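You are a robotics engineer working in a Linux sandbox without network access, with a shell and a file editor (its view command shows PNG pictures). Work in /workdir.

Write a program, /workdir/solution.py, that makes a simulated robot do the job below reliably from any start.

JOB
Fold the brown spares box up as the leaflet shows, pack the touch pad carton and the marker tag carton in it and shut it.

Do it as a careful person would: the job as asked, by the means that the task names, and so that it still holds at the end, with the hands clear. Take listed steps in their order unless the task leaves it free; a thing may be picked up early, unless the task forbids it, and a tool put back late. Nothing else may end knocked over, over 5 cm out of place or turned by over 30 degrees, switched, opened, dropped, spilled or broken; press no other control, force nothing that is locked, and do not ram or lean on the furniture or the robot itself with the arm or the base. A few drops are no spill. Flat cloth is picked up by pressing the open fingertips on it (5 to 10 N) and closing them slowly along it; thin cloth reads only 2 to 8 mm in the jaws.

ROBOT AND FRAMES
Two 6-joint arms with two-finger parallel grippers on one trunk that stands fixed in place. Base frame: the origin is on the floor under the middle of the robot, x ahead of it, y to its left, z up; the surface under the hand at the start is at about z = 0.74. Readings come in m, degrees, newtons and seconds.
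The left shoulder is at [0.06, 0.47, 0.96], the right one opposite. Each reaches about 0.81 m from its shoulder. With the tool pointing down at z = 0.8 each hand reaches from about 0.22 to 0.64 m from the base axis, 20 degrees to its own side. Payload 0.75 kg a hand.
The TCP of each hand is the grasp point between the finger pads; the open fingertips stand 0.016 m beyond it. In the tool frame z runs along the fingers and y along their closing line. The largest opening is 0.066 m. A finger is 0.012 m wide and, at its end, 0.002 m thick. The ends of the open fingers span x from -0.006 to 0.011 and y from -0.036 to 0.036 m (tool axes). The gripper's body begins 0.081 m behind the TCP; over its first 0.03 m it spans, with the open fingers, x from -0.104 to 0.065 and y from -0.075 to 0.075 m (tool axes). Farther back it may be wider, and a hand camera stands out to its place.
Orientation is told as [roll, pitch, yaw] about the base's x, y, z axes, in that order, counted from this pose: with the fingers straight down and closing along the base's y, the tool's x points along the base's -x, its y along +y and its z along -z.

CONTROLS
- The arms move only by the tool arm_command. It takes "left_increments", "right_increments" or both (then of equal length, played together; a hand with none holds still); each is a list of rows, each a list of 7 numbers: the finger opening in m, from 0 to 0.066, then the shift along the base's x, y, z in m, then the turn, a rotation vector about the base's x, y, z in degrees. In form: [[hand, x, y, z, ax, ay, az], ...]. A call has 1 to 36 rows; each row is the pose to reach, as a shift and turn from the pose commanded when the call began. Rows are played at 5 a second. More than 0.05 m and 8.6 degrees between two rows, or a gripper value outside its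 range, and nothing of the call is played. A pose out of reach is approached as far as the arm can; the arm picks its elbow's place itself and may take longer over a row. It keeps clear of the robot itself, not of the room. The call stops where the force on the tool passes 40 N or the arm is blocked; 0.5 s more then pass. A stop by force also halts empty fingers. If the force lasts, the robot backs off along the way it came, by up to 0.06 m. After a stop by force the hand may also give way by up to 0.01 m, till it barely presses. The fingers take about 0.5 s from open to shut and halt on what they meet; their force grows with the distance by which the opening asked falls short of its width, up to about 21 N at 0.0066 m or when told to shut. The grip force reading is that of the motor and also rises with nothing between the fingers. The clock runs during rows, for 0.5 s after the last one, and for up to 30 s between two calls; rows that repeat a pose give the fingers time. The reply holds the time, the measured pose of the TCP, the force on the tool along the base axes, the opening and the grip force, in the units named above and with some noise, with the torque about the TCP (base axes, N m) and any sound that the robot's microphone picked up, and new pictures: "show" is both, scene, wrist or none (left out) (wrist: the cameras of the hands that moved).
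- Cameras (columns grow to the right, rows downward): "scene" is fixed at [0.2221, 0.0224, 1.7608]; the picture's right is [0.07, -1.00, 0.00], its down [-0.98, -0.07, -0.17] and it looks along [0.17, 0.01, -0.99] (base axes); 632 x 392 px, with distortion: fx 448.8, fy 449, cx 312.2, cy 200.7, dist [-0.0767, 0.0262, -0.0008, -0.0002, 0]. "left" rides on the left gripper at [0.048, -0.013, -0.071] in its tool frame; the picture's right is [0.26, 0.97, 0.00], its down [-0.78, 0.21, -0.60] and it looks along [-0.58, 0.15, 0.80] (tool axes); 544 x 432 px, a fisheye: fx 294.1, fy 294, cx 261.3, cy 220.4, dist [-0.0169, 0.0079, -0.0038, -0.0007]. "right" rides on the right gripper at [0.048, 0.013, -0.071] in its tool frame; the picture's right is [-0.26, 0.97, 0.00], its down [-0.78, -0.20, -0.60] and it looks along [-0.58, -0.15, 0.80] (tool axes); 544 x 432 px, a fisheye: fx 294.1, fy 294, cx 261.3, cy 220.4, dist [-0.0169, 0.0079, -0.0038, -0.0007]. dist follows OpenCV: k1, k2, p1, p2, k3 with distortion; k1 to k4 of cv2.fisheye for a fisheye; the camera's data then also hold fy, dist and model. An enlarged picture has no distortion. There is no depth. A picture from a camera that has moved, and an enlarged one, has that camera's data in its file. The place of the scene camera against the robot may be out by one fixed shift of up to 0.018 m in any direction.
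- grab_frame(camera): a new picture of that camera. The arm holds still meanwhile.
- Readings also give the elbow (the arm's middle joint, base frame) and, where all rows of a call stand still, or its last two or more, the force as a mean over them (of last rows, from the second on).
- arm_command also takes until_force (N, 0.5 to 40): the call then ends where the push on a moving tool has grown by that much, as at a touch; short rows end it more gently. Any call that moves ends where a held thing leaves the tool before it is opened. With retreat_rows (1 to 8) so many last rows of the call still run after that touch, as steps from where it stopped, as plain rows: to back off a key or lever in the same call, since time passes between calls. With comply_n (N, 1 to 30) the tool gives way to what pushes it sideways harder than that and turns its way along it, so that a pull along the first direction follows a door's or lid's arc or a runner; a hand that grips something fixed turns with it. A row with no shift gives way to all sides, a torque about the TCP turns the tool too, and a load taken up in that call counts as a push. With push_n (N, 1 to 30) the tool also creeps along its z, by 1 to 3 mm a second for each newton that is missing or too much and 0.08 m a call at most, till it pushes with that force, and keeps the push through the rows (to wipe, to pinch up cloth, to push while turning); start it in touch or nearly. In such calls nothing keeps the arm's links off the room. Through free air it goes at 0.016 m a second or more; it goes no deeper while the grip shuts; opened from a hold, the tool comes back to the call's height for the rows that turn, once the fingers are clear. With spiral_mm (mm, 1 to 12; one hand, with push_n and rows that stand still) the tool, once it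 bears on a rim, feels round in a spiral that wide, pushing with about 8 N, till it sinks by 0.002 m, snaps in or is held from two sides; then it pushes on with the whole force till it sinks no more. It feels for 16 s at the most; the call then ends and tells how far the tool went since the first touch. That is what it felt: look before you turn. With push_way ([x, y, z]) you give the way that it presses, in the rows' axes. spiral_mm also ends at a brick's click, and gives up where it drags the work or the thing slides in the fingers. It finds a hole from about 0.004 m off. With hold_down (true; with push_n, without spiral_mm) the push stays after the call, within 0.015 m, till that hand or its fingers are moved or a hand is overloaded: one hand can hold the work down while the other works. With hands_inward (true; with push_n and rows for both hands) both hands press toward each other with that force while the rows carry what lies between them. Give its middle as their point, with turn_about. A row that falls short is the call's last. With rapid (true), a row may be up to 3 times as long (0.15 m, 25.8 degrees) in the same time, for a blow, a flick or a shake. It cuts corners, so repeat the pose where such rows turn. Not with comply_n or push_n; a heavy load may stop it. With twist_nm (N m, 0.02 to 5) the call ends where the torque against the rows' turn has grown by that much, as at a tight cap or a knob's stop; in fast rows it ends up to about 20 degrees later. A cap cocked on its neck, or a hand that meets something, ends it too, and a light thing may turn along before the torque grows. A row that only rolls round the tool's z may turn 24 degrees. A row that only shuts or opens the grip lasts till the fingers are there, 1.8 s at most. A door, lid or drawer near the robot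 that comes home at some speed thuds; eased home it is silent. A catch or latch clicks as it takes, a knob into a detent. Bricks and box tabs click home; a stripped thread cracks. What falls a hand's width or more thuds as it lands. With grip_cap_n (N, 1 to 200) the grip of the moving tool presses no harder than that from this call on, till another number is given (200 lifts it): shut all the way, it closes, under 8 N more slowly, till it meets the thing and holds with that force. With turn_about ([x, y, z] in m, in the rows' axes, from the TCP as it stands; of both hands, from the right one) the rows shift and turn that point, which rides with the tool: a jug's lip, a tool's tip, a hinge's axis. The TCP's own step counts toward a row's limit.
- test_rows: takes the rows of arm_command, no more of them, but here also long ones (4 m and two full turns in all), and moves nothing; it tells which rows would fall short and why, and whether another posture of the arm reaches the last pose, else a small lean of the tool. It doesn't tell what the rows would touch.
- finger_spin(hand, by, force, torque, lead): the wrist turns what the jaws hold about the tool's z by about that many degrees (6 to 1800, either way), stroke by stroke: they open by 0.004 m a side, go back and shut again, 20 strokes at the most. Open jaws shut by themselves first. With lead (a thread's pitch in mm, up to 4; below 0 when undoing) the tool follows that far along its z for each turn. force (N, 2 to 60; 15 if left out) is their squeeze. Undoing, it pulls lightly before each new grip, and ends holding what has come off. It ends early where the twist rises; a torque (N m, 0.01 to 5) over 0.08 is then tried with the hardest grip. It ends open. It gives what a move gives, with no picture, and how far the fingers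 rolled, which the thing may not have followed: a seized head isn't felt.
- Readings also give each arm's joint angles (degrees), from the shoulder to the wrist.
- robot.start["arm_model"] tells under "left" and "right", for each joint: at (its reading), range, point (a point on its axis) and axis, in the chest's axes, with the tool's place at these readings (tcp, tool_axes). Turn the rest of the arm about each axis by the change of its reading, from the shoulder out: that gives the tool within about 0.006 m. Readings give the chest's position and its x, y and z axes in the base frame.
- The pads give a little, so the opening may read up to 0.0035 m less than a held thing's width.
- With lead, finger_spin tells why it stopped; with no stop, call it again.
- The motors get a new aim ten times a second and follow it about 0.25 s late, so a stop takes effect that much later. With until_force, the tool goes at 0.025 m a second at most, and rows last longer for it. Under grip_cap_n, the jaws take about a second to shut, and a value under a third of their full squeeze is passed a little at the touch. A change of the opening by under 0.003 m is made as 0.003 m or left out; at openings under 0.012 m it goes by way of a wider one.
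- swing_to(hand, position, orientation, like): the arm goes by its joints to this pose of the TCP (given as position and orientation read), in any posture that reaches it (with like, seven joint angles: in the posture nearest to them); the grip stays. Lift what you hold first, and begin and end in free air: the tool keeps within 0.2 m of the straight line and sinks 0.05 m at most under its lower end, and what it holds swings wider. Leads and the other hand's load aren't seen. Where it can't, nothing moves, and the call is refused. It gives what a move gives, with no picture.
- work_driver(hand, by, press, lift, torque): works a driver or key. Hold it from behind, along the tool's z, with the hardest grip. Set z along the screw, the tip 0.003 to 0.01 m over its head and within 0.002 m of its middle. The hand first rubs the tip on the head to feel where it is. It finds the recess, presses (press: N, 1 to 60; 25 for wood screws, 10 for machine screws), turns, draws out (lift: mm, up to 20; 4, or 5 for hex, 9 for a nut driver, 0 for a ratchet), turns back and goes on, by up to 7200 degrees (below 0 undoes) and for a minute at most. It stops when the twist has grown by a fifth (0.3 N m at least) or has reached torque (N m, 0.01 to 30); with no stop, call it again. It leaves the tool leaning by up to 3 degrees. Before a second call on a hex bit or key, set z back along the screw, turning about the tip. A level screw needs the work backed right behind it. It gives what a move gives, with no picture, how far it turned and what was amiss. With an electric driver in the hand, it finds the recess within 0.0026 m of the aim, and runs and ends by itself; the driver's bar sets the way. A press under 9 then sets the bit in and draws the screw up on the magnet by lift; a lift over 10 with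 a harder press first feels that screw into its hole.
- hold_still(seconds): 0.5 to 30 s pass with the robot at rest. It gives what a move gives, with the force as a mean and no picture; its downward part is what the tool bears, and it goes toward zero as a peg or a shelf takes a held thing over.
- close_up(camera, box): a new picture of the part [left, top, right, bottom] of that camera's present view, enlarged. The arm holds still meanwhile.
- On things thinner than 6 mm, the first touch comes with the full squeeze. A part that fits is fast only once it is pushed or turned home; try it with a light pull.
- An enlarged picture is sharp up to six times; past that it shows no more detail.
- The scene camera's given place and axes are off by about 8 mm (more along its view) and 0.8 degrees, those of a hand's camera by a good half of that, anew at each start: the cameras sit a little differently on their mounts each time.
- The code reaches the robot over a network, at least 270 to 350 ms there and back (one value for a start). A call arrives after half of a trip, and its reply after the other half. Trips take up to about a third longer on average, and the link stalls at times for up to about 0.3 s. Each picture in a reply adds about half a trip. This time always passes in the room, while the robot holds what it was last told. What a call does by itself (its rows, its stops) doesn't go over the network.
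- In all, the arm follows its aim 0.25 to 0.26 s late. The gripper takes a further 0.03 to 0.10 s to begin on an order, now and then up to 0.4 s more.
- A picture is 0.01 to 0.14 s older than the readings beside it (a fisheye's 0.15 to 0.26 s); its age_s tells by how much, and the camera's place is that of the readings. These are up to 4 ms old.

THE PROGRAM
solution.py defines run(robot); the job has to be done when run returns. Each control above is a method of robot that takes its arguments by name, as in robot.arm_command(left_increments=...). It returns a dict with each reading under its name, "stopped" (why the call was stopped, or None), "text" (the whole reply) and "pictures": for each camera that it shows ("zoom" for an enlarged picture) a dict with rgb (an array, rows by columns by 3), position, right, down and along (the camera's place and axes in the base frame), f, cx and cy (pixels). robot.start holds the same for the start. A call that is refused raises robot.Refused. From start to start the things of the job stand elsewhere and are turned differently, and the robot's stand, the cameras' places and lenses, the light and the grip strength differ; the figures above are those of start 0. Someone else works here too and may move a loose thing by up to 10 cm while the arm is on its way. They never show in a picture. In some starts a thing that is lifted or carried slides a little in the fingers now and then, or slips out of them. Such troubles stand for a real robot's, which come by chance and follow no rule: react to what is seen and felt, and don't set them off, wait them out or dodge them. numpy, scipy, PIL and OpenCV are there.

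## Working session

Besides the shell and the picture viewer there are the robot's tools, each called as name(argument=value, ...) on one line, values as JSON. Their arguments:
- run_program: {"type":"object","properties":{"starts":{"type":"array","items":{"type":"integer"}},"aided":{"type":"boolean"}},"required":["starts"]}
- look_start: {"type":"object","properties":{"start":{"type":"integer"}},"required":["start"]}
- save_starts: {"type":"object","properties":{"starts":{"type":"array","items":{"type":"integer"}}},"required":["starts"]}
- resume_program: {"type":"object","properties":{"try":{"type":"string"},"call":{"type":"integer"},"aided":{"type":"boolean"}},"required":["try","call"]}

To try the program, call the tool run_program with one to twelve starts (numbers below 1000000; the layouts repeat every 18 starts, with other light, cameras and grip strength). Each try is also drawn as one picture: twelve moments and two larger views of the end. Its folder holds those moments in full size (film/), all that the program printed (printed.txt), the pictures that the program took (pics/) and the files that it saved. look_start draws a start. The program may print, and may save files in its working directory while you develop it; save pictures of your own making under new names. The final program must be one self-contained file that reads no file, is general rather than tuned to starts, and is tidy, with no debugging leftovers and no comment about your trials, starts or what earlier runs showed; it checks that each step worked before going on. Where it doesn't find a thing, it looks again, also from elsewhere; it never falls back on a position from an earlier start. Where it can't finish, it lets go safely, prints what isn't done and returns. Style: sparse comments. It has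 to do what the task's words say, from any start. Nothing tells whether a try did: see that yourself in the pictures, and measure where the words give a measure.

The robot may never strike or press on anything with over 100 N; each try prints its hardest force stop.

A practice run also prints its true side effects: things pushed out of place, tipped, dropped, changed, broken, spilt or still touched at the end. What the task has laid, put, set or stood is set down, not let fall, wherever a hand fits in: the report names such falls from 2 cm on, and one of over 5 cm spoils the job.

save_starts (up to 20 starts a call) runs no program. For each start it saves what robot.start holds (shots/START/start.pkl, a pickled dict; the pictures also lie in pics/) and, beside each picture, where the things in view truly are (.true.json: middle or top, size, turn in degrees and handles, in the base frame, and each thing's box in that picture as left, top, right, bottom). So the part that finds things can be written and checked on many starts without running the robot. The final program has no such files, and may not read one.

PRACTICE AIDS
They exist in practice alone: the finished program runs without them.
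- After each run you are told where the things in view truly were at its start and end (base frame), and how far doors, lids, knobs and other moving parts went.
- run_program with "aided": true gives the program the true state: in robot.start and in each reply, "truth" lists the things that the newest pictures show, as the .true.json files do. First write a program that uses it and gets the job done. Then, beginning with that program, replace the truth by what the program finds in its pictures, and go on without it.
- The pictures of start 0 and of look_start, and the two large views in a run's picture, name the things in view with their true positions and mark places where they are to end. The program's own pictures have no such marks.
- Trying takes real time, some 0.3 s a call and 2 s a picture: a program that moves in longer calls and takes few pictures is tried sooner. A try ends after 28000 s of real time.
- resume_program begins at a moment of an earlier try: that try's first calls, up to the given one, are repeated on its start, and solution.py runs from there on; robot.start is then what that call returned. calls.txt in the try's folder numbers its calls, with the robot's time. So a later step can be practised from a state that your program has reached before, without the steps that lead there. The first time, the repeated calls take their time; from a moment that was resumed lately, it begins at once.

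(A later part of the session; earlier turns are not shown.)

```bash
cd /workdir && ls && wc -l src/*.py dbg.py m.py && cat mk.sh
```

```text
box0.py
cal0.pkl
cal0.py
cal1.py
cal39.pkl
cal9.pkl
coll.py
ctl1.py
dbg.py
design.py
dev.py
dry.py
ed.py
lib0.py
m.py
mk.sh
mont.py
old
pics
runs
shots
solution.py
src
st1.py
st2.py
st3.py
st4.py
start0
t.py
t2.py
t3.py
t4.py
t5.py
t6.py
t7.py
t8.py
t9.py
t_geom.py
t_vis.py
topv2.py
true_pose.json
v
vis0.py
x.py
  137 src/a_geom.py
  224 src/b_arms.py
  117 src/c_model.py
  276 src/d_vis.py
  104 src/e_eyes.py
  589 src/f_job.py
   69 src/g_run.py
   58 dbg.py
   39 m.py
 1613 total
# sh mk.sh [RUN STEP [LAST_STEP]] : build solution.py for development; with RUN STEP, for resume_program
cat src/[a-g]_*.py dbg.py m.py > solution.py
[ -n "$1" ] && python - "$@" <<'P'
import sys,pickle,base64
S=pickle.load(open(f'runs/{sys.argv[1]}/log.pkl','rb'))['states'][sys.argv[2]]; S['name']=sys.argv[2]; S['last']=sys.argv[3] if len(sys.argv)>3 else None
open('solution.py','a').write(f"\nimport base64\nRESUME=pickle.loads(base64.b64decode({base64.b64encode(pickle.dumps(S))!r}))\n"); print('resume',sys.argv[1],'call',S['n'])
P
true
```

```bash
cd /workdir && cat src/a_geom.py src/b_arms.py
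```

```text
"""Fold the spares box up, pack the two cartons in it and shut it.

Lengths are in mm and angles in degrees, except in what goes to or comes from the robot.
Box frame: origin under the middle of the floor, Y toward the lid, Z up, X away from the robot.
"""
import re
from contextlib import suppress
from dataclasses import dataclass, replace
from functools import partial
from itertools import product
from typing import Callable

import cv2
import numpy as np
from scipy.ndimage import map_coordinates
from scipy.optimize import brentq, least_squares
from scipy.spatial import ConvexHull
from scipy.spatial.transform import Rotation

TABLE = 740.0
HANDS = {'left': 1, 'right': -1}
DOWN = np.diag([-1.0, 1.0, -1.0])


class Trouble(Exception):
    """A step cannot go on as planned."""


# Geometry

def vec(*values):
    return np.array(values, float)


def norm(v):
    return float(np.linalg.norm(v))


def sin(angle):
    return np.sin(np.radians(angle))


def cos(angle):
    return np.cos(np.radians(angle))


def heading(v):
    return float(np.degrees(np.arctan2(v[1], v[0])))


def wrap(angle, period=360):
    return (angle + period / 2) % period - period / 2


def rot(x=0.0, y=0.0, z=0.0):
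    return cv2.Rodrigues(np.radians(vec(x, y, z)))[0]


def rotvec(R):
    return Rotation.from_matrix(R).as_rotvec(degrees=True)


def pointing(along, closing):
    """Tool orientation with the fingers along one direction and closing along another."""
    z = vec(*along) / norm(along)
    y = vec(*closing) - z * (z @ closing)
    y /= norm(y)
    return np.column_stack([np.cross(y, z), y, z])


def leaning(to_x, to_y, yaw=0):
    """Tool orientation with the gripper's body leaning toward +x and +y."""
    slope = np.tan(np.radians(vec(-to_y, to_x, 0)))
    tilt = np.degrees(np.arctan(norm(slope))) / max(norm(slope), 1e-9)
    return rot(*slope * tilt) @ rot(z=yaw) @ DOWN


class Pose:
    def __init__(self, p=(0, 0, 0), R=np.eye(3)):
        self.p, self.R = vec(*p), R

    @staticmethod
    def on_table(x, y, yaw):
        return Pose((x, y, TABLE), rot(z=yaw))

    def __mul__(self, other):
        return Pose(self.p + self.R @ other.p, self.R @ other.R)

    def inverse(self):
        return Pose(-self.p @ self.R, self.R.T)

    def turned(self, yaw):
        return self * Pose(R=rot(z=yaw))

    def nudged(self, change):
        return self * Pose(change[:3], rot(*change[3:]))

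    def world(self, points):
        return self.p + np.asarray(points, float) @ self.R.T

    def local(self, points):
        return (points - self.p) @ self.R

    def way(self, point, R, opening, finger=0, gap=None, across=2.5, depth=0, force=(0, 0, 0), **how):
        """Waypoint in this frame for the tip of finger +1 or -1, or for the middle of both tips."""
        spot = vec(across, finger * (opening if gap is None else gap) / 2, 16 - depth)
        return Way(self.world(point), self.R @ R, opening, spot, self.R @ force, **how)


def slid(pose, change):
    return pose * Pose((change[0], change[1], 0), rot(z=change[2]))


@dataclass
class Way:
    """A spot of the tool is to reach a point, bearing on the work with the given force."""
    point: np.ndarray
    R: np.ndarray
    opening: float
    spot: np.ndarray
    force: np.ndarray
    step: float = 20
    turn: float = 5
    wait: int = 0
    gradual: bool = False
    free: bool = False

    def tool(self):
        return Pose(self.point - self.R @ self.spot, self.R)

    def raised(self, height, **how):
        return replace(Way(self.point + vec(0, 0, height), self.R, self.opening, self.spot, np.zeros(3)), **how)


BASE = Pose.on_table(0, 0, 0)


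# Arms

UPPER_ARM, FOREARM, WRIST_TO_TCP = vec(59.55, 0, 300), 300.0, 199.7
GRAVITY_SAG = vec(0, 0.15, 0.15, 0.2, 0.25, 0)
COMPLIANCE = vec(0.6, 0.22, 0.15, 0.5, 0.42, 1.5)
LOAD_FRICTION = vec(0, 0.105, 0.1, 0, 0, 0)
IDLE_FRICTION = vec(0.1, 0, 0, 0.12, 0.17, 0.12)


def shoulder(hand):
    return vec(60, 470 * HANDS[hand], 960)


def links(hand, q):
    """Pose of the link that follows each joint."""
    side = HANDS[hand]
    turns = rot(z=-side * q[0]), rot(y=q[1]), rot(y=q[2]), rot(z=-side * q[3]), rot(y=q[4]), rot(z=-side * q[5])
    shifts = shoulder(hand), (0, 0, 0), UPPER_ARM, (0, 0, FOREARM), (0, 0, 0), (0, 0, 0)
    chain = [Pose()]
    for shift, turn in zip(shifts, turns):
        chain.append(chain[-1] * Pose(shift, turn))
    return chain[1:]


def tool_pose(hand, q):
    return links(hand, q)[-1] * Pose((0, 0, WRIST_TO_TCP))


def stand(hand, error):
    return Pose(shoulder(hand)).nudged(np.r_[error[6:11], 0]) * Pose(-shoulder(hand))


def true_tool(hand, q, error):
    """An arm's error holds six joint offsets, the shift and tilt of its stand and the shift of its fingers."""
    return stand(hand, error) * tool_pose(hand, q + error[:6]) * Pose(error[11:])


def joints(hand, tool):
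    """Joint angles that give a tool pose, or None where it is out of reach."""
    side, upper = HANDS[hand], norm(UPPER_ARM)
    wrist = tool.world((0, 0, -WRIST_TO_TCP)) - shoulder(hand)
    cosine = (wrist @ wrist - upper ** 2 - FOREARM ** 2) / (2 * upper * FOREARM)
    if abs(cosine) > 1.002:
        return None
    bend, crank, yaw = np.degrees(np.arccos(np.clip(cosine, -1, 1))), heading(UPPER_ARM[[2, 0]]), heading(wrist)
    pitch = heading((wrist[2], norm(wrist[:2]))) - heading((upper + FOREARM * cos(bend), FOREARM * sin(bend)))
    M = (rot(z=yaw) @ rot(y=pitch + bend)).T @ tool.R
    return vec(-side * yaw, pitch - crank, bend + crank, -side * heading(M[:2, 2]),
               heading((M[2, 2], norm(M[:2, 2]))), -side * heading((-M[2, 0], M[2, 1])))


def margin(hand, way):
    """How many degrees a waypoint keeps from the joints' limits and from a straight wrist."""
    q = joints(hand, way.tool())
    if q is None:
        return -99
    return min(64 - q[1], 150 - q[2], (165 - abs(q[3])) / 2, q[4] - 18, 118 - q[4], (165 - abs(q[5])) / 2)


def lag(hand, q, moving, spot=np.zeros(3), force=np.zeros(3)):
    """By how much the soft joints miss their aim, from weight, friction and a force on the work."""
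    chain = links(hand, q)
    origins = np.array([link.p for link in chain])
    axes = np.array([link.R[:, 1] if j in (1, 2, 4) else -HANDS[hand] * link.R[:, 2] for j, link in enumerate(chain)])

    def torque(point, load, count=6):
        return (np.cross(point - origins, load) * axes).sum(1) * (np.arange(6) < count) / 1000

    masses = ((0.8, (origins[0] + origins[2]) / 2, 2), (0.75, (origins[2] + origins[3]) / 2, 3),
              (0.85, chain[-1].world((-12, 0, 90)), 6))
    weight = sum(torque(middle, (0, 0, -9.81 * mass), count) for mass, middle, count in masses)
    work = torque(chain[-1].world(spot + vec(0, 0, WRIST_TO_TCP)), force)
    return weight * GRAVITY_SAG - work * COMPLIANCE - moving * (abs(weight - work) * LOAD_FRICTION + IDLE_FRICTION)


def between(start, end, part):
    return Pose(start.p + (end.p - start.p) * part, rot(*rotvec(end.R @ start.R.T) * part) @ start.R)


def leg_rows(hand, start, end):
    """Number of rows that a leg between two waypoints needs."""
    first, last = joints(hand, start.tool()), joints(hand, end.tool())
    if last is None:
        raise Trouble(f'a pose is out of the {hand} arm\'s reach')
    distance = norm(end.point - start.tool().world(end.spot))
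    if end.free:
        return max(abs(last - first).max() / 7, distance / 35)
    return max(distance / end.step, norm(rotvec(end.R @ start.R.T)) / end.turn)


def leg_point(hand, start, end, part):
    """The waypoint part of the way along a leg: by the joints through free air, else straight."""
    if end.free:
        q = joints(hand, start.tool()) * (1 - part) + joints(hand, end.tool()) * part
        at = tool_pose(hand, q) * Pose(end.spot)
    else:
        at = between(start.tool() * Pose(end.spot), Pose(end.point, end.R), part)
    opening = start.opening + (end.opening - start.opening) * part if end.gradual else end.opening
    return Way(at.p, at.R, opening, end.spot, start.force + (end.force - start.force) * part)


class Arms:
    """Moves the fingertips along waypoints, making up for the arms' errors, sag and friction."""

    def __init__(self, robot):
        self.robot, self.reply = robot, robot.start
        self.error = {hand: np.zeros(14) for hand in HANDS}
        self.moving = {hand: np.zeros(6) for hand in HANDS}
        self.sent = {hand: self.reading(hand) for hand in HANDS}
        self.goal = {hand: self.here(hand) for hand in HANDS}
        self.asked = {}
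        self.heard, self.unsure = '', True

    def reading(self, hand):
        turn = Rotation.from_euler('xyz', self.reply[hand + '_orientation'], degrees=True)
        return Pose(vec(*self.reply[hand + '_position']) * 1000, turn.as_matrix() @ DOWN)

    def tool(self, hand):
        return true_tool(hand, joints(hand, self.reading(hand)), self.error[hand])

    def gap(self, hand):
        return self.reply[hand + '_opening'] * 1000

    def tip(self, hand, finger=0, across=2.5):
        return self.tool(hand).world((across, finger * self.gap(hand) / 2, 16))

    def here(self, hand):
        return self.tool(hand).way((0, 0, 0), np.eye(3), self.gap(hand), across=0, depth=16)

    def take_over(self):
        """Gives each arm, in free air, a known commanded pose, since rows count from that."""
        for hand in HANDS:
            q = joints(hand, self.reading(hand)) + vec(0, -2, 1, 0, 0, 0)
            aim = tool_pose(hand, q - lag(hand, q, 0))
            angles = Rotation.from_matrix(aim.R @ DOWN).as_euler('xyz', degrees=True)
            self.reply = self.robot.swing_to(hand=hand, position=(aim.p / 1000).tolist(), orientation=angles.tolist(),
                                             like=np.insert(q, 2, 0).tolist())
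            self.sent[hand], self.asked[hand], self.goal[hand] = aim, (aim, self.gap(hand)), self.here(hand)
        self.unsure = False

    def dwell(self, seconds):
        self.reply = self.robot.hold_still(seconds=seconds)

    def path(self, ways):
        """Rows of waypoints for the hands, which pass their given waypoints together."""
        rows, starts = [], dict(self.goal)
        for i in range(max(map(len, ways.values()))):
            ends = {hand: own[min(i, len(own) - 1)] for hand, own in ways.items()}
            count = max(1, int(np.ceil(max(leg_rows(hand, starts[hand], end) for hand, end in ends.items()))))
            rows += [{hand: leg_point(hand, starts[hand], end, (k + 1) / count) for hand, end in ends.items()}
                     for k in range(count)]
            rows += rows[-1:] * max(end.wait for end in ends.values())
            starts.update(ends)
        return rows

    def aims(self, path):
        """What to command so that the tools truly follow a path."""
        rows, last = [], {hand: joints(hand, self.reading(hand)) for hand in path[0]}
        for ways in path:
            rows.append({})
            for hand, way in ways.items():
                error = self.error[hand]
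                q = joints(hand, stand(hand, error).inverse() * way.tool() * Pose(-error[11:]))
                if q is None or q[1] > 69.5:
                    raise Trouble(f'a pose is out of the {hand} arm\'s reach')
                q -= error[:6]
                moved = abs(q - last[hand]) > 0.06
                self.moving[hand] = np.where(moved, np.sign(q - last[hand]), self.moving[hand])
                last[hand] = np.where(moved, q, last[hand])
                aim = tool_pose(hand, q - lag(hand, q, self.moving[hand], way.spot, way.force))
                rows[-1][hand] = aim, float(np.clip(way.opening, 0, 66))
        return rows

    def within_limits(self, rows):
        """Splits the rows that are too long for the robot."""
        short, starts = [], dict(self.sent)
        for row in rows:
            count = int(np.ceil(max(max(norm(aim.p - starts[hand].p) / 48, norm(rotvec(aim.R @ starts[hand].R.T)) / 8.4, 1)
                                    for hand, (aim, _) in row.items())))
            short += [{hand: (between(starts[hand], aim, (k + 1) / count), opening) for hand, (aim, opening) in row.items()}
                      for k in range(count)]
            starts = {hand: aim for hand, (aim, _) in row.items()}
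        return short

    def play(self, rows, **options):
        for hand in rows[0]:
            start = self.sent[hand]
            options[hand + '_increments'] = [
                [opening / 1000, *((aim.p - start.p) / 1000).tolist(), *rotvec(aim.R @ start.R.T).tolist()]
                for aim, opening in (row[hand] for row in rows)]
        try:
            self.reply = self.robot.arm_command(**options)
        except self.robot.Refused as refusal:
            raise Trouble(f'a move was refused: {refusal}') from refusal
        self.heard += ' '.join(re.findall('heard:(.*)', self.reply['text']))
        self.asked.update(rows[-1])
        self.sent.update({hand: aim for hand, (aim, _) in rows[-1].items()})
        if self.reply['stopped']:
            self.unsure = True
            for hand in HANDS:
                # A stop resets the command of both arms, so that they stay where they are.
                q = joints(hand, self.reading(hand))
                self.sent[hand] = tool_pose(hand, q - lag(hand, q, 0.3))
        return self.reply['stopped']

    def go(self, ways, cap=None, show=False, carrying=False):
        """Runs the hands through their waypoints; cap limits the squeeze, show asks for their pictures."""
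        todo = self.aims(self.path(ways))
        options = {'grip_cap_n': cap} if cap else {}
        while todo:
            todo = self.within_limits(todo)
            size = int(np.ceil(len(todo) / np.ceil(len(todo) / 36)))
            rows, todo = todo[:size], todo[size:]
            stop = self.play(rows, **options, **({'show': 'wrist'} if show and not todo else {}))
            if not stop:
                continue
            row = re.search(r'row (\d+)', stop)
            if carrying or 'left the tool' not in stop or not row:
                self.goal.update({hand: self.here(hand) for hand in HANDS})
                raise Trouble(stop)
            todo = [{**self.asked, **aims} for aims in rows[max(int(row[1]) - 1, 0):] + todo]
        self.goal.update({hand: own[-1] for hand, own in ways.items()})
```

```bash
cd /workdir && cat src/c_model.py src/d_vis.py
```

```text
# Shapes

class Slab:
    """A convex flat piece of a part, with samples along the edges of both its faces."""

    def __init__(self, part, corners, thickness=3):
        corners = np.array(corners, float)
        self.part, self.planes, samples = part, [(0, 0, 1, thickness), (0, 0, -1, 0)], []
        for start, end in zip(corners, np.roll(corners, -1, 0)):
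            length = norm(end - start)
            along = (end - start) / length
            out = vec(along[1], -along[0])
            out *= np.sign(out @ (start - corners.mean(0)))
            self.planes.append((*out, 0, out @ start))
            count = int((length - 4) / 5)
            for k in range(count):
                point = start + along * (2 + (length - 4) * (k + 0.5) / count)
                samples += [((*point, z), (*along, 0), (*out, 0), (0, 0, up)) for z, up in ((0, -1), (thickness, 1))]
        self.planes = np.array(self.planes, float)
        self.points, self.along, self.out, self.face = np.array(samples, float).transpose(1, 0, 2)

    def entry(self, eye, targets):
        """At what part of the way to each target the slab is met (infinite if never), and whether on a cut edge."""
        rate = self.planes[:, :3] @ (targets - eye).T + 1e-12
        at = (self.planes[:, 3] - self.planes[:, :3] @ eye)[:, None] / rate
        inward = np.where(rate < 0, at, 0)
        first, last = inward.max(0), np.where(rate > 0, at, np.inf).min(0)
        return np.where(first < last, first, np.inf), inward[:2].max(0) < first


def render(slabs, poses, eye, targets, behind=(np.inf, 0)):
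    """Depth and label of the face that is met first on the way to each target; label 0 for none."""
    depth, label = behind
    for slab in slabs:
        near, on_edge = slab.entry(poses[slab.part].local(eye), poses[slab.part].local(targets))
        depth, label = np.minimum(near, depth), np.where(near < depth, 2 * list(poses).index(slab.part) + 1 + on_edge, label)
    return depth, label


def mirrored(half):
    return half + [(-x, y) for x, y in half[::-1]]


FLANK = {1: 'far', -1: 'near'}
END = {1: 'back', -1: 'front'}
FRONT = 'front wall', 'wall top', 'inner wall'

# Panel: the panel that it hangs on, a point of their crease, and the way it extends from there.
CREASES = {
    'front wall': ('floor', (0, -91.6), (0, -1)),
    'wall top': ('front wall', (0, -139.6), (0, -1)),
    'inner wall': ('wall top', (0, -146.5), (0, -1)),
    'back wall': ('floor', (0, 91.6), (0, 1)),
    'lid': ('back wall', (0, 139.7), (0, 1)),
    'flap': ('lid', (0, 312.8), (0, 1)),
    **{f'{flank} side': ('floor', (86.5 * sx, 0), (sx, 0)) for sx, flank in FLANK.items()},
    **{f'{flank} wing': ('lid', (81.8 * sx, 0), (sx, 0)) for sx, flank in FLANK.items()},
    **{f'{flank} {end} ear': (f'{flank} side', (0, 88.2 * sy), (0, sy)) for flank in FLANK.values() for sy, end in END.items()},
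}
MIDDLE_PANELS = {
    'floor': [(86.5, -91.6), (86.5, 91.6)],
    'front wall': [(88, -139.6), (88, -91.6)],
    'wall top': [(84, -146.5), (84, -139.6)],
    'inner wall': [(81, -193), (83.5, -146.5)],
    'back wall': [(86.7, 91.6), (86.7, 139.7)],
    'lid': [(82.5, 139.7), (82.5, 312.8)],
    'flap': [(77, 312.8), (66, 352.3)],
}
FLANK_PANELS = {
    '{} side': [(86.5, -88.2), (134.8, -88.2), (134.8, 88.2), (86.5, 88.2)],
    '{} front ear': [(90, -88.2), (90, -148.5), (122.5, -148.5), (133, -130), (133, -88.2)],
    '{} back ear': [(90, 88.2), (133, 88.2), (133, 124), (122.5, 143), (90, 143)],
    '{} wing': [(81.8, 146), (88, 147), (95.5, 150.5), (110.6, 167.5), (122, 189), (122, 290.6), (81.8, 305.7)],
    'inner wall': [(30, -193), (33, -196), (62, -196), (65, -193)],
}
BOX_SLABS = [Slab(name, mirrored(half)) for name, half in MIDDLE_PANELS.items()] + [
    Slab(name.format(flank), [(x * sx, y) for x, y in corners])
    for name, corners in FLANK_PANELS.items() for sx, flank in FLANK.items()]


def hanging_on(creases):
    """The slabs that move with these creases."""
    moved = set(creases)
    for name, (parent, _, _) in CREASES.items():
        if parent in moved:
            moved.add(name)
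    return [slab for slab in BOX_SLABS if slab.part in moved]


def outline(slabs, poses):
    return np.vstack([poses[slab.part].world(slab.points) for slab in slabs])


def panels(floor, folds):
    """Pose of each panel, given the floor's pose and the angles of the creases."""
    poses = {'floor': floor}
    for name, (parent, (x, y), (dx, dy)) in CREASES.items():
        angle, crease = folds.get(name, 0), vec(x, y, 1.5)
        turn = rot(dy * angle, -dx * angle)
        poses[name] = poses[parent] * Pose(crease - turn @ crease, turn)
    return poses


@dataclass
class Carton:
    """Size, and colour as the step in warmth and green from the table's."""
    name: str
    width: float
    length: float
    height: float
    hue: tuple


CARD_HUE, WHITE_HUE = (0.8, 0.0), (0.28, 0.0)
CARTONS = (Carton('touch pad carton', 52, 115, 19, (-0.4, 0.35)), Carton('marker tag carton', 50, 100, 18, (1.9, 0.0)))


# Pictures

class Picture:
    """A picture with its camera, and its colours as steps in warmth and green from the table's."""

    def __init__(self, data):
        self.data = data
        self.given = Pose(vec(*data['position']) * 1000, np.column_stack([data['right'], data['down'], data['along']]))
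        self.camera = self.given
        logs = np.log(cv2.GaussianBlur(data['rgb'].astype(np.float32), (0, 0), 0.7) + 4)
        self.light = logs.mean(2)
        colour = np.dstack([logs[..., 0] - logs[..., 2], logs[..., 1] - (logs[..., 0] + logs[..., 2]) / 2])
        self.colour = colour - self.table_colour(colour[self.light > np.log(60)][::5])
        self.table = (np.linalg.norm(self.colour, axis=2) < 0.13) & (self.light > np.log(40))
        self.sharp = cv2.GaussianBlur(abs(self.light - cv2.GaussianBlur(self.light, (0, 0), 1.5)), (0, 0), 1)

    @staticmethod
    def table_colour(samples):
        """The bluest colour that covers a fair part of the picture."""
        samples = samples[abs(samples[:, 1] - 0.03) < 0.1]
        for warmth in np.arange(-0.6, -0.02, 0.02):
            if (abs(samples[:, 0] - warmth) < 0.04).sum() > 800:
                for _ in range(4):
                    colour = np.median(samples[abs(samples[:, 0] - warmth) < 0.08], axis=0)
                    warmth = colour[0]
                return colour
        return vec(-0.2, 0.03)

    def toward(self, hue):
        """How far each pixel's colour lies from the table's (0) toward a hue (1), and how far aside of that."""
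        return self.colour @ hue / norm(hue) ** 2, abs(self.colour @ (-hue[1], hue[0])) / norm(hue)

    def share(self, hue):
        share, aside = self.toward(hue)
        return share, (share > 0.62) & (share < 1.5) & (aside < 0.08 + 0.08 * norm(hue)) & (self.light > np.log(25))

    def clear(self, pixels):
        return (pixels > 4).all(-1) & (pixels < vec(*self.table.shape[::-1]) - 5).all(-1)

    def project(self, points, camera=None):
        data = self.data
        x, y, z = np.moveaxis((camera or self.camera).local(points), -1, 0)
        k = data.get('dist')
        if data.get('model') == 'fisheye':
            radius = np.hypot(x, y) + 1e-9
            angle = np.minimum(np.arctan2(radius, z), 1.4)
            scale = angle * np.polyval([*k[::-1], 1], angle ** 2) / radius
            x, y = x * scale, y * scale
        else:
            x, y = x / np.maximum(z, 1), y / np.maximum(z, 1)
            if k is not None:
                r2 = np.minimum(x * x + y * y, 2)
                scale = 1 + r2 * (k[0] + r2 * (k[1] + r2 * k[4]))
                x, y = (x * scale + 2 * k[2] * x * y + k[3] * (r2 + 2 * x * x),
                        y * scale + 2 * k[3] * x * y + k[2] * (r2 + 2 * y * y))
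        return np.stack([data['cx'] + data['f'] * x, data['cy'] + data.get('fy', data['f']) * y], axis=-1)

    def at(self, image, points):
        return sample(image, self.project(points), 0)


def sample(image, pixels, order=1):
    return map_coordinates(image.astype(np.float32), [pixels[..., 1], pixels[..., 0]], order=order)


def unit(vectors):
    return vectors / (np.linalg.norm(vectors, axis=-1, keepdims=True) + 1e-12)


class Contour:
    """The samples of a shape's outline against the table that a camera sees."""

    def __init__(self, picture, camera, slabs, poses):
        rows = []
        for index, slab in enumerate(slabs):
            pose = poses[slab.part]
            sight = pose.local(camera.p) - slab.points
            rim = (sight * slab.out).sum(1) * (sight * slab.face).sum(1) < 0
            away = unit(np.cross(slab.along, sight))
            away *= np.sign((away * (slab.out + slab.face)).sum(1, keepdims=True))
            rows.append(np.column_stack([np.full(len(rim), index), slab.points, pose.world(slab.points),
                                         slab.along @ pose.R.T, away @ pose.R.T])[rim])
        index, local, points, along, away = np.split(np.vstack(rows), [1, 4, 7, 10], axis=1)
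        pixels = picture.project(points, camera)
        normals = unit(picture.project(points + along, camera) - pixels)[:, ::-1] * (1, -1)
        scale = (normals * (picture.project(points + away, camera) - pixels)).sum(1, keepdims=True)
        seen = picture.clear(pixels)
        for offset in (0.3, 2, 5):
            seen &= render(slabs, poses, camera.p, points + away * offset / abs(scale))[1] == 0
        self.picture = picture
        self.index, self.local = index[seen, 0].astype(int), local[seen]
        self.pixels, self.normals = pixels[seen], (normals * np.sign(scale))[seen]

    def match(self, hue, reach):
        """Looks across the outline, up to reach pixels either way, for a step from the hue to the table."""
        share, inside = self.picture.share(hue)
        offsets = np.arange(-reach - 3, reach + 3.1, 0.5)
        line = self.pixels[:, None] + self.normals[:, None] * offsets[:, None]
        level, inside, table = sample(share, line), sample(inside, line, 0), sample(self.picture.table, line, 0)
        step = (level[:, 3:-9] - level[:, 9:-3]) * inside[:, :-12] * table[:, 12:] * (1 - 0.2 * abs(offsets[6:-6]) / reach)
        best, rows = step.argmax(1), np.arange(len(step))[:, None]
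        near = best[:, None] + np.arange(13)
        blend = (0.8 - level) * np.exp(sample(self.picture.light, line))
        slope = np.maximum(np.diff(blend[rows, near], axis=1), 0) ** 2 + 1e-12
        self.shift = (slope * (offsets[near[:, 1:]] - 0.25)).sum(1) / slope.sum(1)
        self.found = step.max(1, initial=0) > 0.3
        self.missed = ~self.found & (np.maximum(table.mean(1), inside.mean(1)) > 0.9)

    def misfit(self, camera, turns, shifts):
        """Pixels by which the outline misses the steps found, with each slab turned and shifted as given."""
        index, use = self.index[self.found], self.found
        pixels = self.picture.project(shifts[index] + np.einsum('nij,nj->ni', turns[index], self.local[use]), camera)
        return ((pixels - self.pixels[use]) * self.normals[use]).sum(1) - self.shift[use]


def fit_edges(pictures, slabs, hue, predict, spread, reaches, further=lambda change: ()):
    """Finds the change, of about the given spread, at which predict's cameras and poses match the pictures."""
    change, contours = np.zeros(len(spread)), []
    for reach in reaches:
        cameras, poses = predict(change * spread)
        contours = [Contour(picture, camera, slabs, poses) for picture, camera in zip(pictures, cameras)]
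        for contour in contours:
            contour.match(hue, reach)

        def misfit(guess):
            moved, placed = predict(guess * spread)
            turns, shifts = (np.array([getattr(placed[slab.part], key) for slab in slabs]) for key in 'Rp')
            error = np.concatenate([contour.misfit(camera, turns, shifts) for contour, camera in zip(contours, moved)])
            return np.r_[np.sign(error) * np.sqrt(np.log1p((error * 4 / reach) ** 2)), guess, further(guess * spread)]

        change = least_squares(misfit, change, method='lm', max_nfev=4 * (len(change) + 1)).x
    return change * spread, contours


class Patch:
    """Sight lines of a picture across some points, along which card or table is seen."""

    def __init__(self, picture, points):
        self.eye, middle = picture.camera.p, points.mean(0)
        frame, distance = Pose(self.eye, pointing(middle - self.eye, (0, 1, 0))), norm(middle - self.eye)
        local = frame.local(points)
        spots = local[:, :2] * distance / np.maximum(local[:, 2:], 60)
        low, high = spots.min(0) - 8, spots.max(0) + 8
        cell = max(np.sqrt(np.prod(high - low) / 12000), 0.8)
        grid = np.meshgrid(np.arange(low[0], high[0], cell), np.arange(low[1], high[1], cell), distance)
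        targets = frame.world(np.reshape(grid, (3, -1)).T)
        pixels = picture.project(targets)
        share, aside = (sample(image, pixels) for image in picture.toward(CARD_HUE))
        light = sample(picture.light, pixels)
        known = (share > -0.2) & (share < 1.8) & (aside < 0.14) & (light > np.log(22)) & picture.clear(pixels)
        self.targets, self.card, self.light, self.area = targets[known], share[known] > 0.5, light[known], cell ** 2
        self.sharp = np.minimum(sample(picture.sharp, pixels[known]) / 0.1, 1)

    def mismatch(self, label):
        """Area that the labels do not explain: each face is card of one brightness, and its cut edges show sharply."""
        faces, light = label[self.card], self.light[self.card]
        mean = np.bincount(faces, light, 1) / np.maximum(np.bincount(faces, None, 1), 1)
        shading = np.where(faces > 0, np.minimum(2.2 * (light - mean[faces]) ** 2, 0.8), 1)
        edges = 6 * (0.45 - self.sharp[(label > 0) & (label % 2 == 0)])
        return self.area * (shading.sum() + edges.sum() + (label[~self.card] > 0).sum())


def likeliest(pictures, floor, folds, guesses):
    """The guess at some creases' angles that explains the pictures best; where they tell nothing, the nearest."""
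    moving = hanging_on(guesses[0])
    shapes = [panels(floor, {**folds, **guess}) for guess in guesses]
    costs = vec(*(sum(abs(angle - folds[name]) for name, angle in guess.items()) for guess in guesses)) * 4
    for picture in pictures:
        patch = Patch(picture, np.vstack([outline(moving, poses) for poses in shapes]))
        rest = render([slab for slab in BOX_SLABS if slab not in moving], shapes[0], patch.eye, patch.targets)
        costs += [patch.mismatch(render(moving, poses, patch.eye, patch.targets, rest)[1]) for poses in shapes]
    return guesses[np.argmin(costs)]


def rough_guesses(crease):
    if crease == 'front wall':
        curls = (0, 0), (20, 10), (40, 20), (55, 30), (55, 60), (70, 80), (83, 96)
        return [dict(zip(FRONT, (angle, *curl))) for angle in range(0, 91, 10) for curl in curls]
    if crease == 'back wall':
        return [{crease: a, 'lid': b} for a in range(-2, 91, 10) for b in range(-8, 96, 5)]
    return [{crease: a} for a in range(-45 if 'ear' in crease else -3, 106, 3)]


def agreement(contours):
    """The share of the predicted outline that the pictures confirm, of what they can tell."""
    found, missed = (sum(getattr(contour, kind).sum() for contour in contours) for kind in ('found', 'missed'))
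    return found / (found + missed + 5)


def fit_box(pictures, pose, folds, reaches, slabs=BOX_SLABS, play=()):
    """The box's pose and creases, each within about its play, from its outline; and how well they agree with it."""
    play = dict(play)

    def state(change):
        return slid(pose, change), {**folds, **{name: folds[name] + turn for name, turn in zip(play, change[3:])}}

    def predict(change):
        return [picture.camera for picture in pictures], panels(*state(change))

    change, contours = fit_edges(pictures, slabs, CARD_HUE, predict, vec(15, 15, 4, *play.values()), reaches)
    return *state(change), agreement(contours)


def measure_box(pictures, pose, folds, worked):
    """Like fit_box, where the worked creases may stand at any angle."""
    steady = [slab for slab in BOX_SLABS if slab not in hanging_on(worked)]
    pose, folds, _ = fit_box(pictures, pose, folds, (30, 14, 6, 3), steady)
    play, lone = dict.fromkeys(CREASES, 1), []
    for crease in worked:
        guess = likeliest(pictures, pose, folds, rough_guesses(crease))
        folds.update(guess)
        play.update(dict.fromkeys(guess, 2 if len(guess) == 1 else 6))
        lone += [crease] * (len(guess) == 1)
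    pose, folds, fit = fit_box(pictures, pose, folds, (16, 8, 4, 3), play=play)
    for crease in lone:
        folds.update(likeliest(pictures, pose, folds, [{crease: folds[crease] + turn} for turn in range(-3, 4)]))
    return pose, folds, fit


def table_grid(x, y, half, cell, z=TABLE):
    steps = np.arange(-half, half + 0.1, cell)
    return np.dstack([*np.meshgrid(x + steps, y + steps, indexing='ij'), np.full((len(steps),) * 2, z)])


def search_box(picture, pose, folds, turns):
    """Coarse pose of the box anywhere within reach, from its shape in a view of the whole table."""
    grid = table_grid(400, 0, 650, 5)
    seen = picture.at(picture.share(CARD_HUE)[1], grid) - picture.at(picture.table, grid)
    patch = table_grid(*pose.p[:2], 380, 5)
    shape = render(BOX_SLABS, panels(pose, folds), picture.camera.p, patch.reshape(-1, 3))[1] > 0
    shape = shape.reshape(patch.shape[:2]).astype(np.float32)
    shape = 2 * shape - cv2.dilate(shape, np.ones((9, 9)))
    score, cell, turn = best_match(seen, shape, turns)
    return Pose.on_table(*grid[cell][:2], heading(pose.R[:, 0]) + turn) if score > 0.25 else None


def best_match(maps, shapes, turns):
    """Score, cell and turn at which the shapes fit the maps best."""
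    middle, found = len(shapes) // 2, []
    for turn in turns:
        turned = cv2.warpAffine(shapes, cv2.getRotationMatrix2D((middle, middle), turn, 1), shapes.shape[:2])
        _, score, _, (col, row) = cv2.minMaxLoc(cv2.matchTemplate(maps, turned, cv2.TM_CCORR))
        found.append((score / abs(shapes).sum(), (row + middle, col + middle), turn))
    return max(found)


def search_carton(pictures, carton, middle, reach):
    """Pose of a carton within reach of a point, from its white label and coloured rim, or None."""
    x, y, _ = abs(table_grid(0, 0, 64, 2)).transpose(2, 0, 1)
    label, top = (np.clip(np.minimum(carton.width * kx - x, carton.length * ky - y) / 2 + 0.5, 0, 1)
                  for kx, ky in ((0.4, 0.42), (0.5, 0.5)))
    shapes = np.dstack([2 * label - top, 2 * top - 2.5 * label]).astype(np.float32)
    grid, found = table_grid(*middle[:2], reach + 64, 2, middle[2] + carton.height), []
    for picture in pictures:
        pixels = picture.project(grid)
        known = picture.clear(pixels) & (sample(picture.light, pixels) > np.log(32))
        share, aside = (sample(image, pixels) for image in picture.toward(carton.hue))
        glaring = picture.light > np.percentile(picture.light[picture.table], 40) + 0.25 if picture.table.any() else False
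        white = (np.linalg.norm(picture.colour - WHITE_HUE, axis=2) < 0.26) & (glaring | ~picture.table)
        rim = np.where(aside < 0.25 + 0.15 * share, np.clip(5 * share - 2, -1, 1), -1)
        maps = np.dstack([2 * sample(white, pixels) - 1, rim]) * known[..., None]
        found.append(best_match(maps.astype(np.float32), shapes, range(0, 180, 3)))
    score, cell, turn = max(found)
    return Pose.on_table(*grid[cell][:2], turn) if score > 0.42 else None


def clutter(picture):
    """Points all over whatever stands on the table, and points beyond its edges."""
    grid = table_grid(400, 0, 600, 5)
    table = picture.at(picture.table, grid).astype(np.uint8)
    hull = cv2.convexHull(cv2.findNonZero(cv2.morphologyEx(table, cv2.MORPH_OPEN, np.ones((9, 9)))))
    top = cv2.erode(cv2.fillConvexPoly(np.zeros_like(table), hull, 1), np.ones((9, 9)))
    taken = cv2.morphologyEx(top * (1 - table), cv2.MORPH_OPEN, np.ones((3, 3)))
    return grid[::2, ::2][taken[::2, ::2] > 0], grid[::2, ::2][top[::2, ::2] == 0]
```

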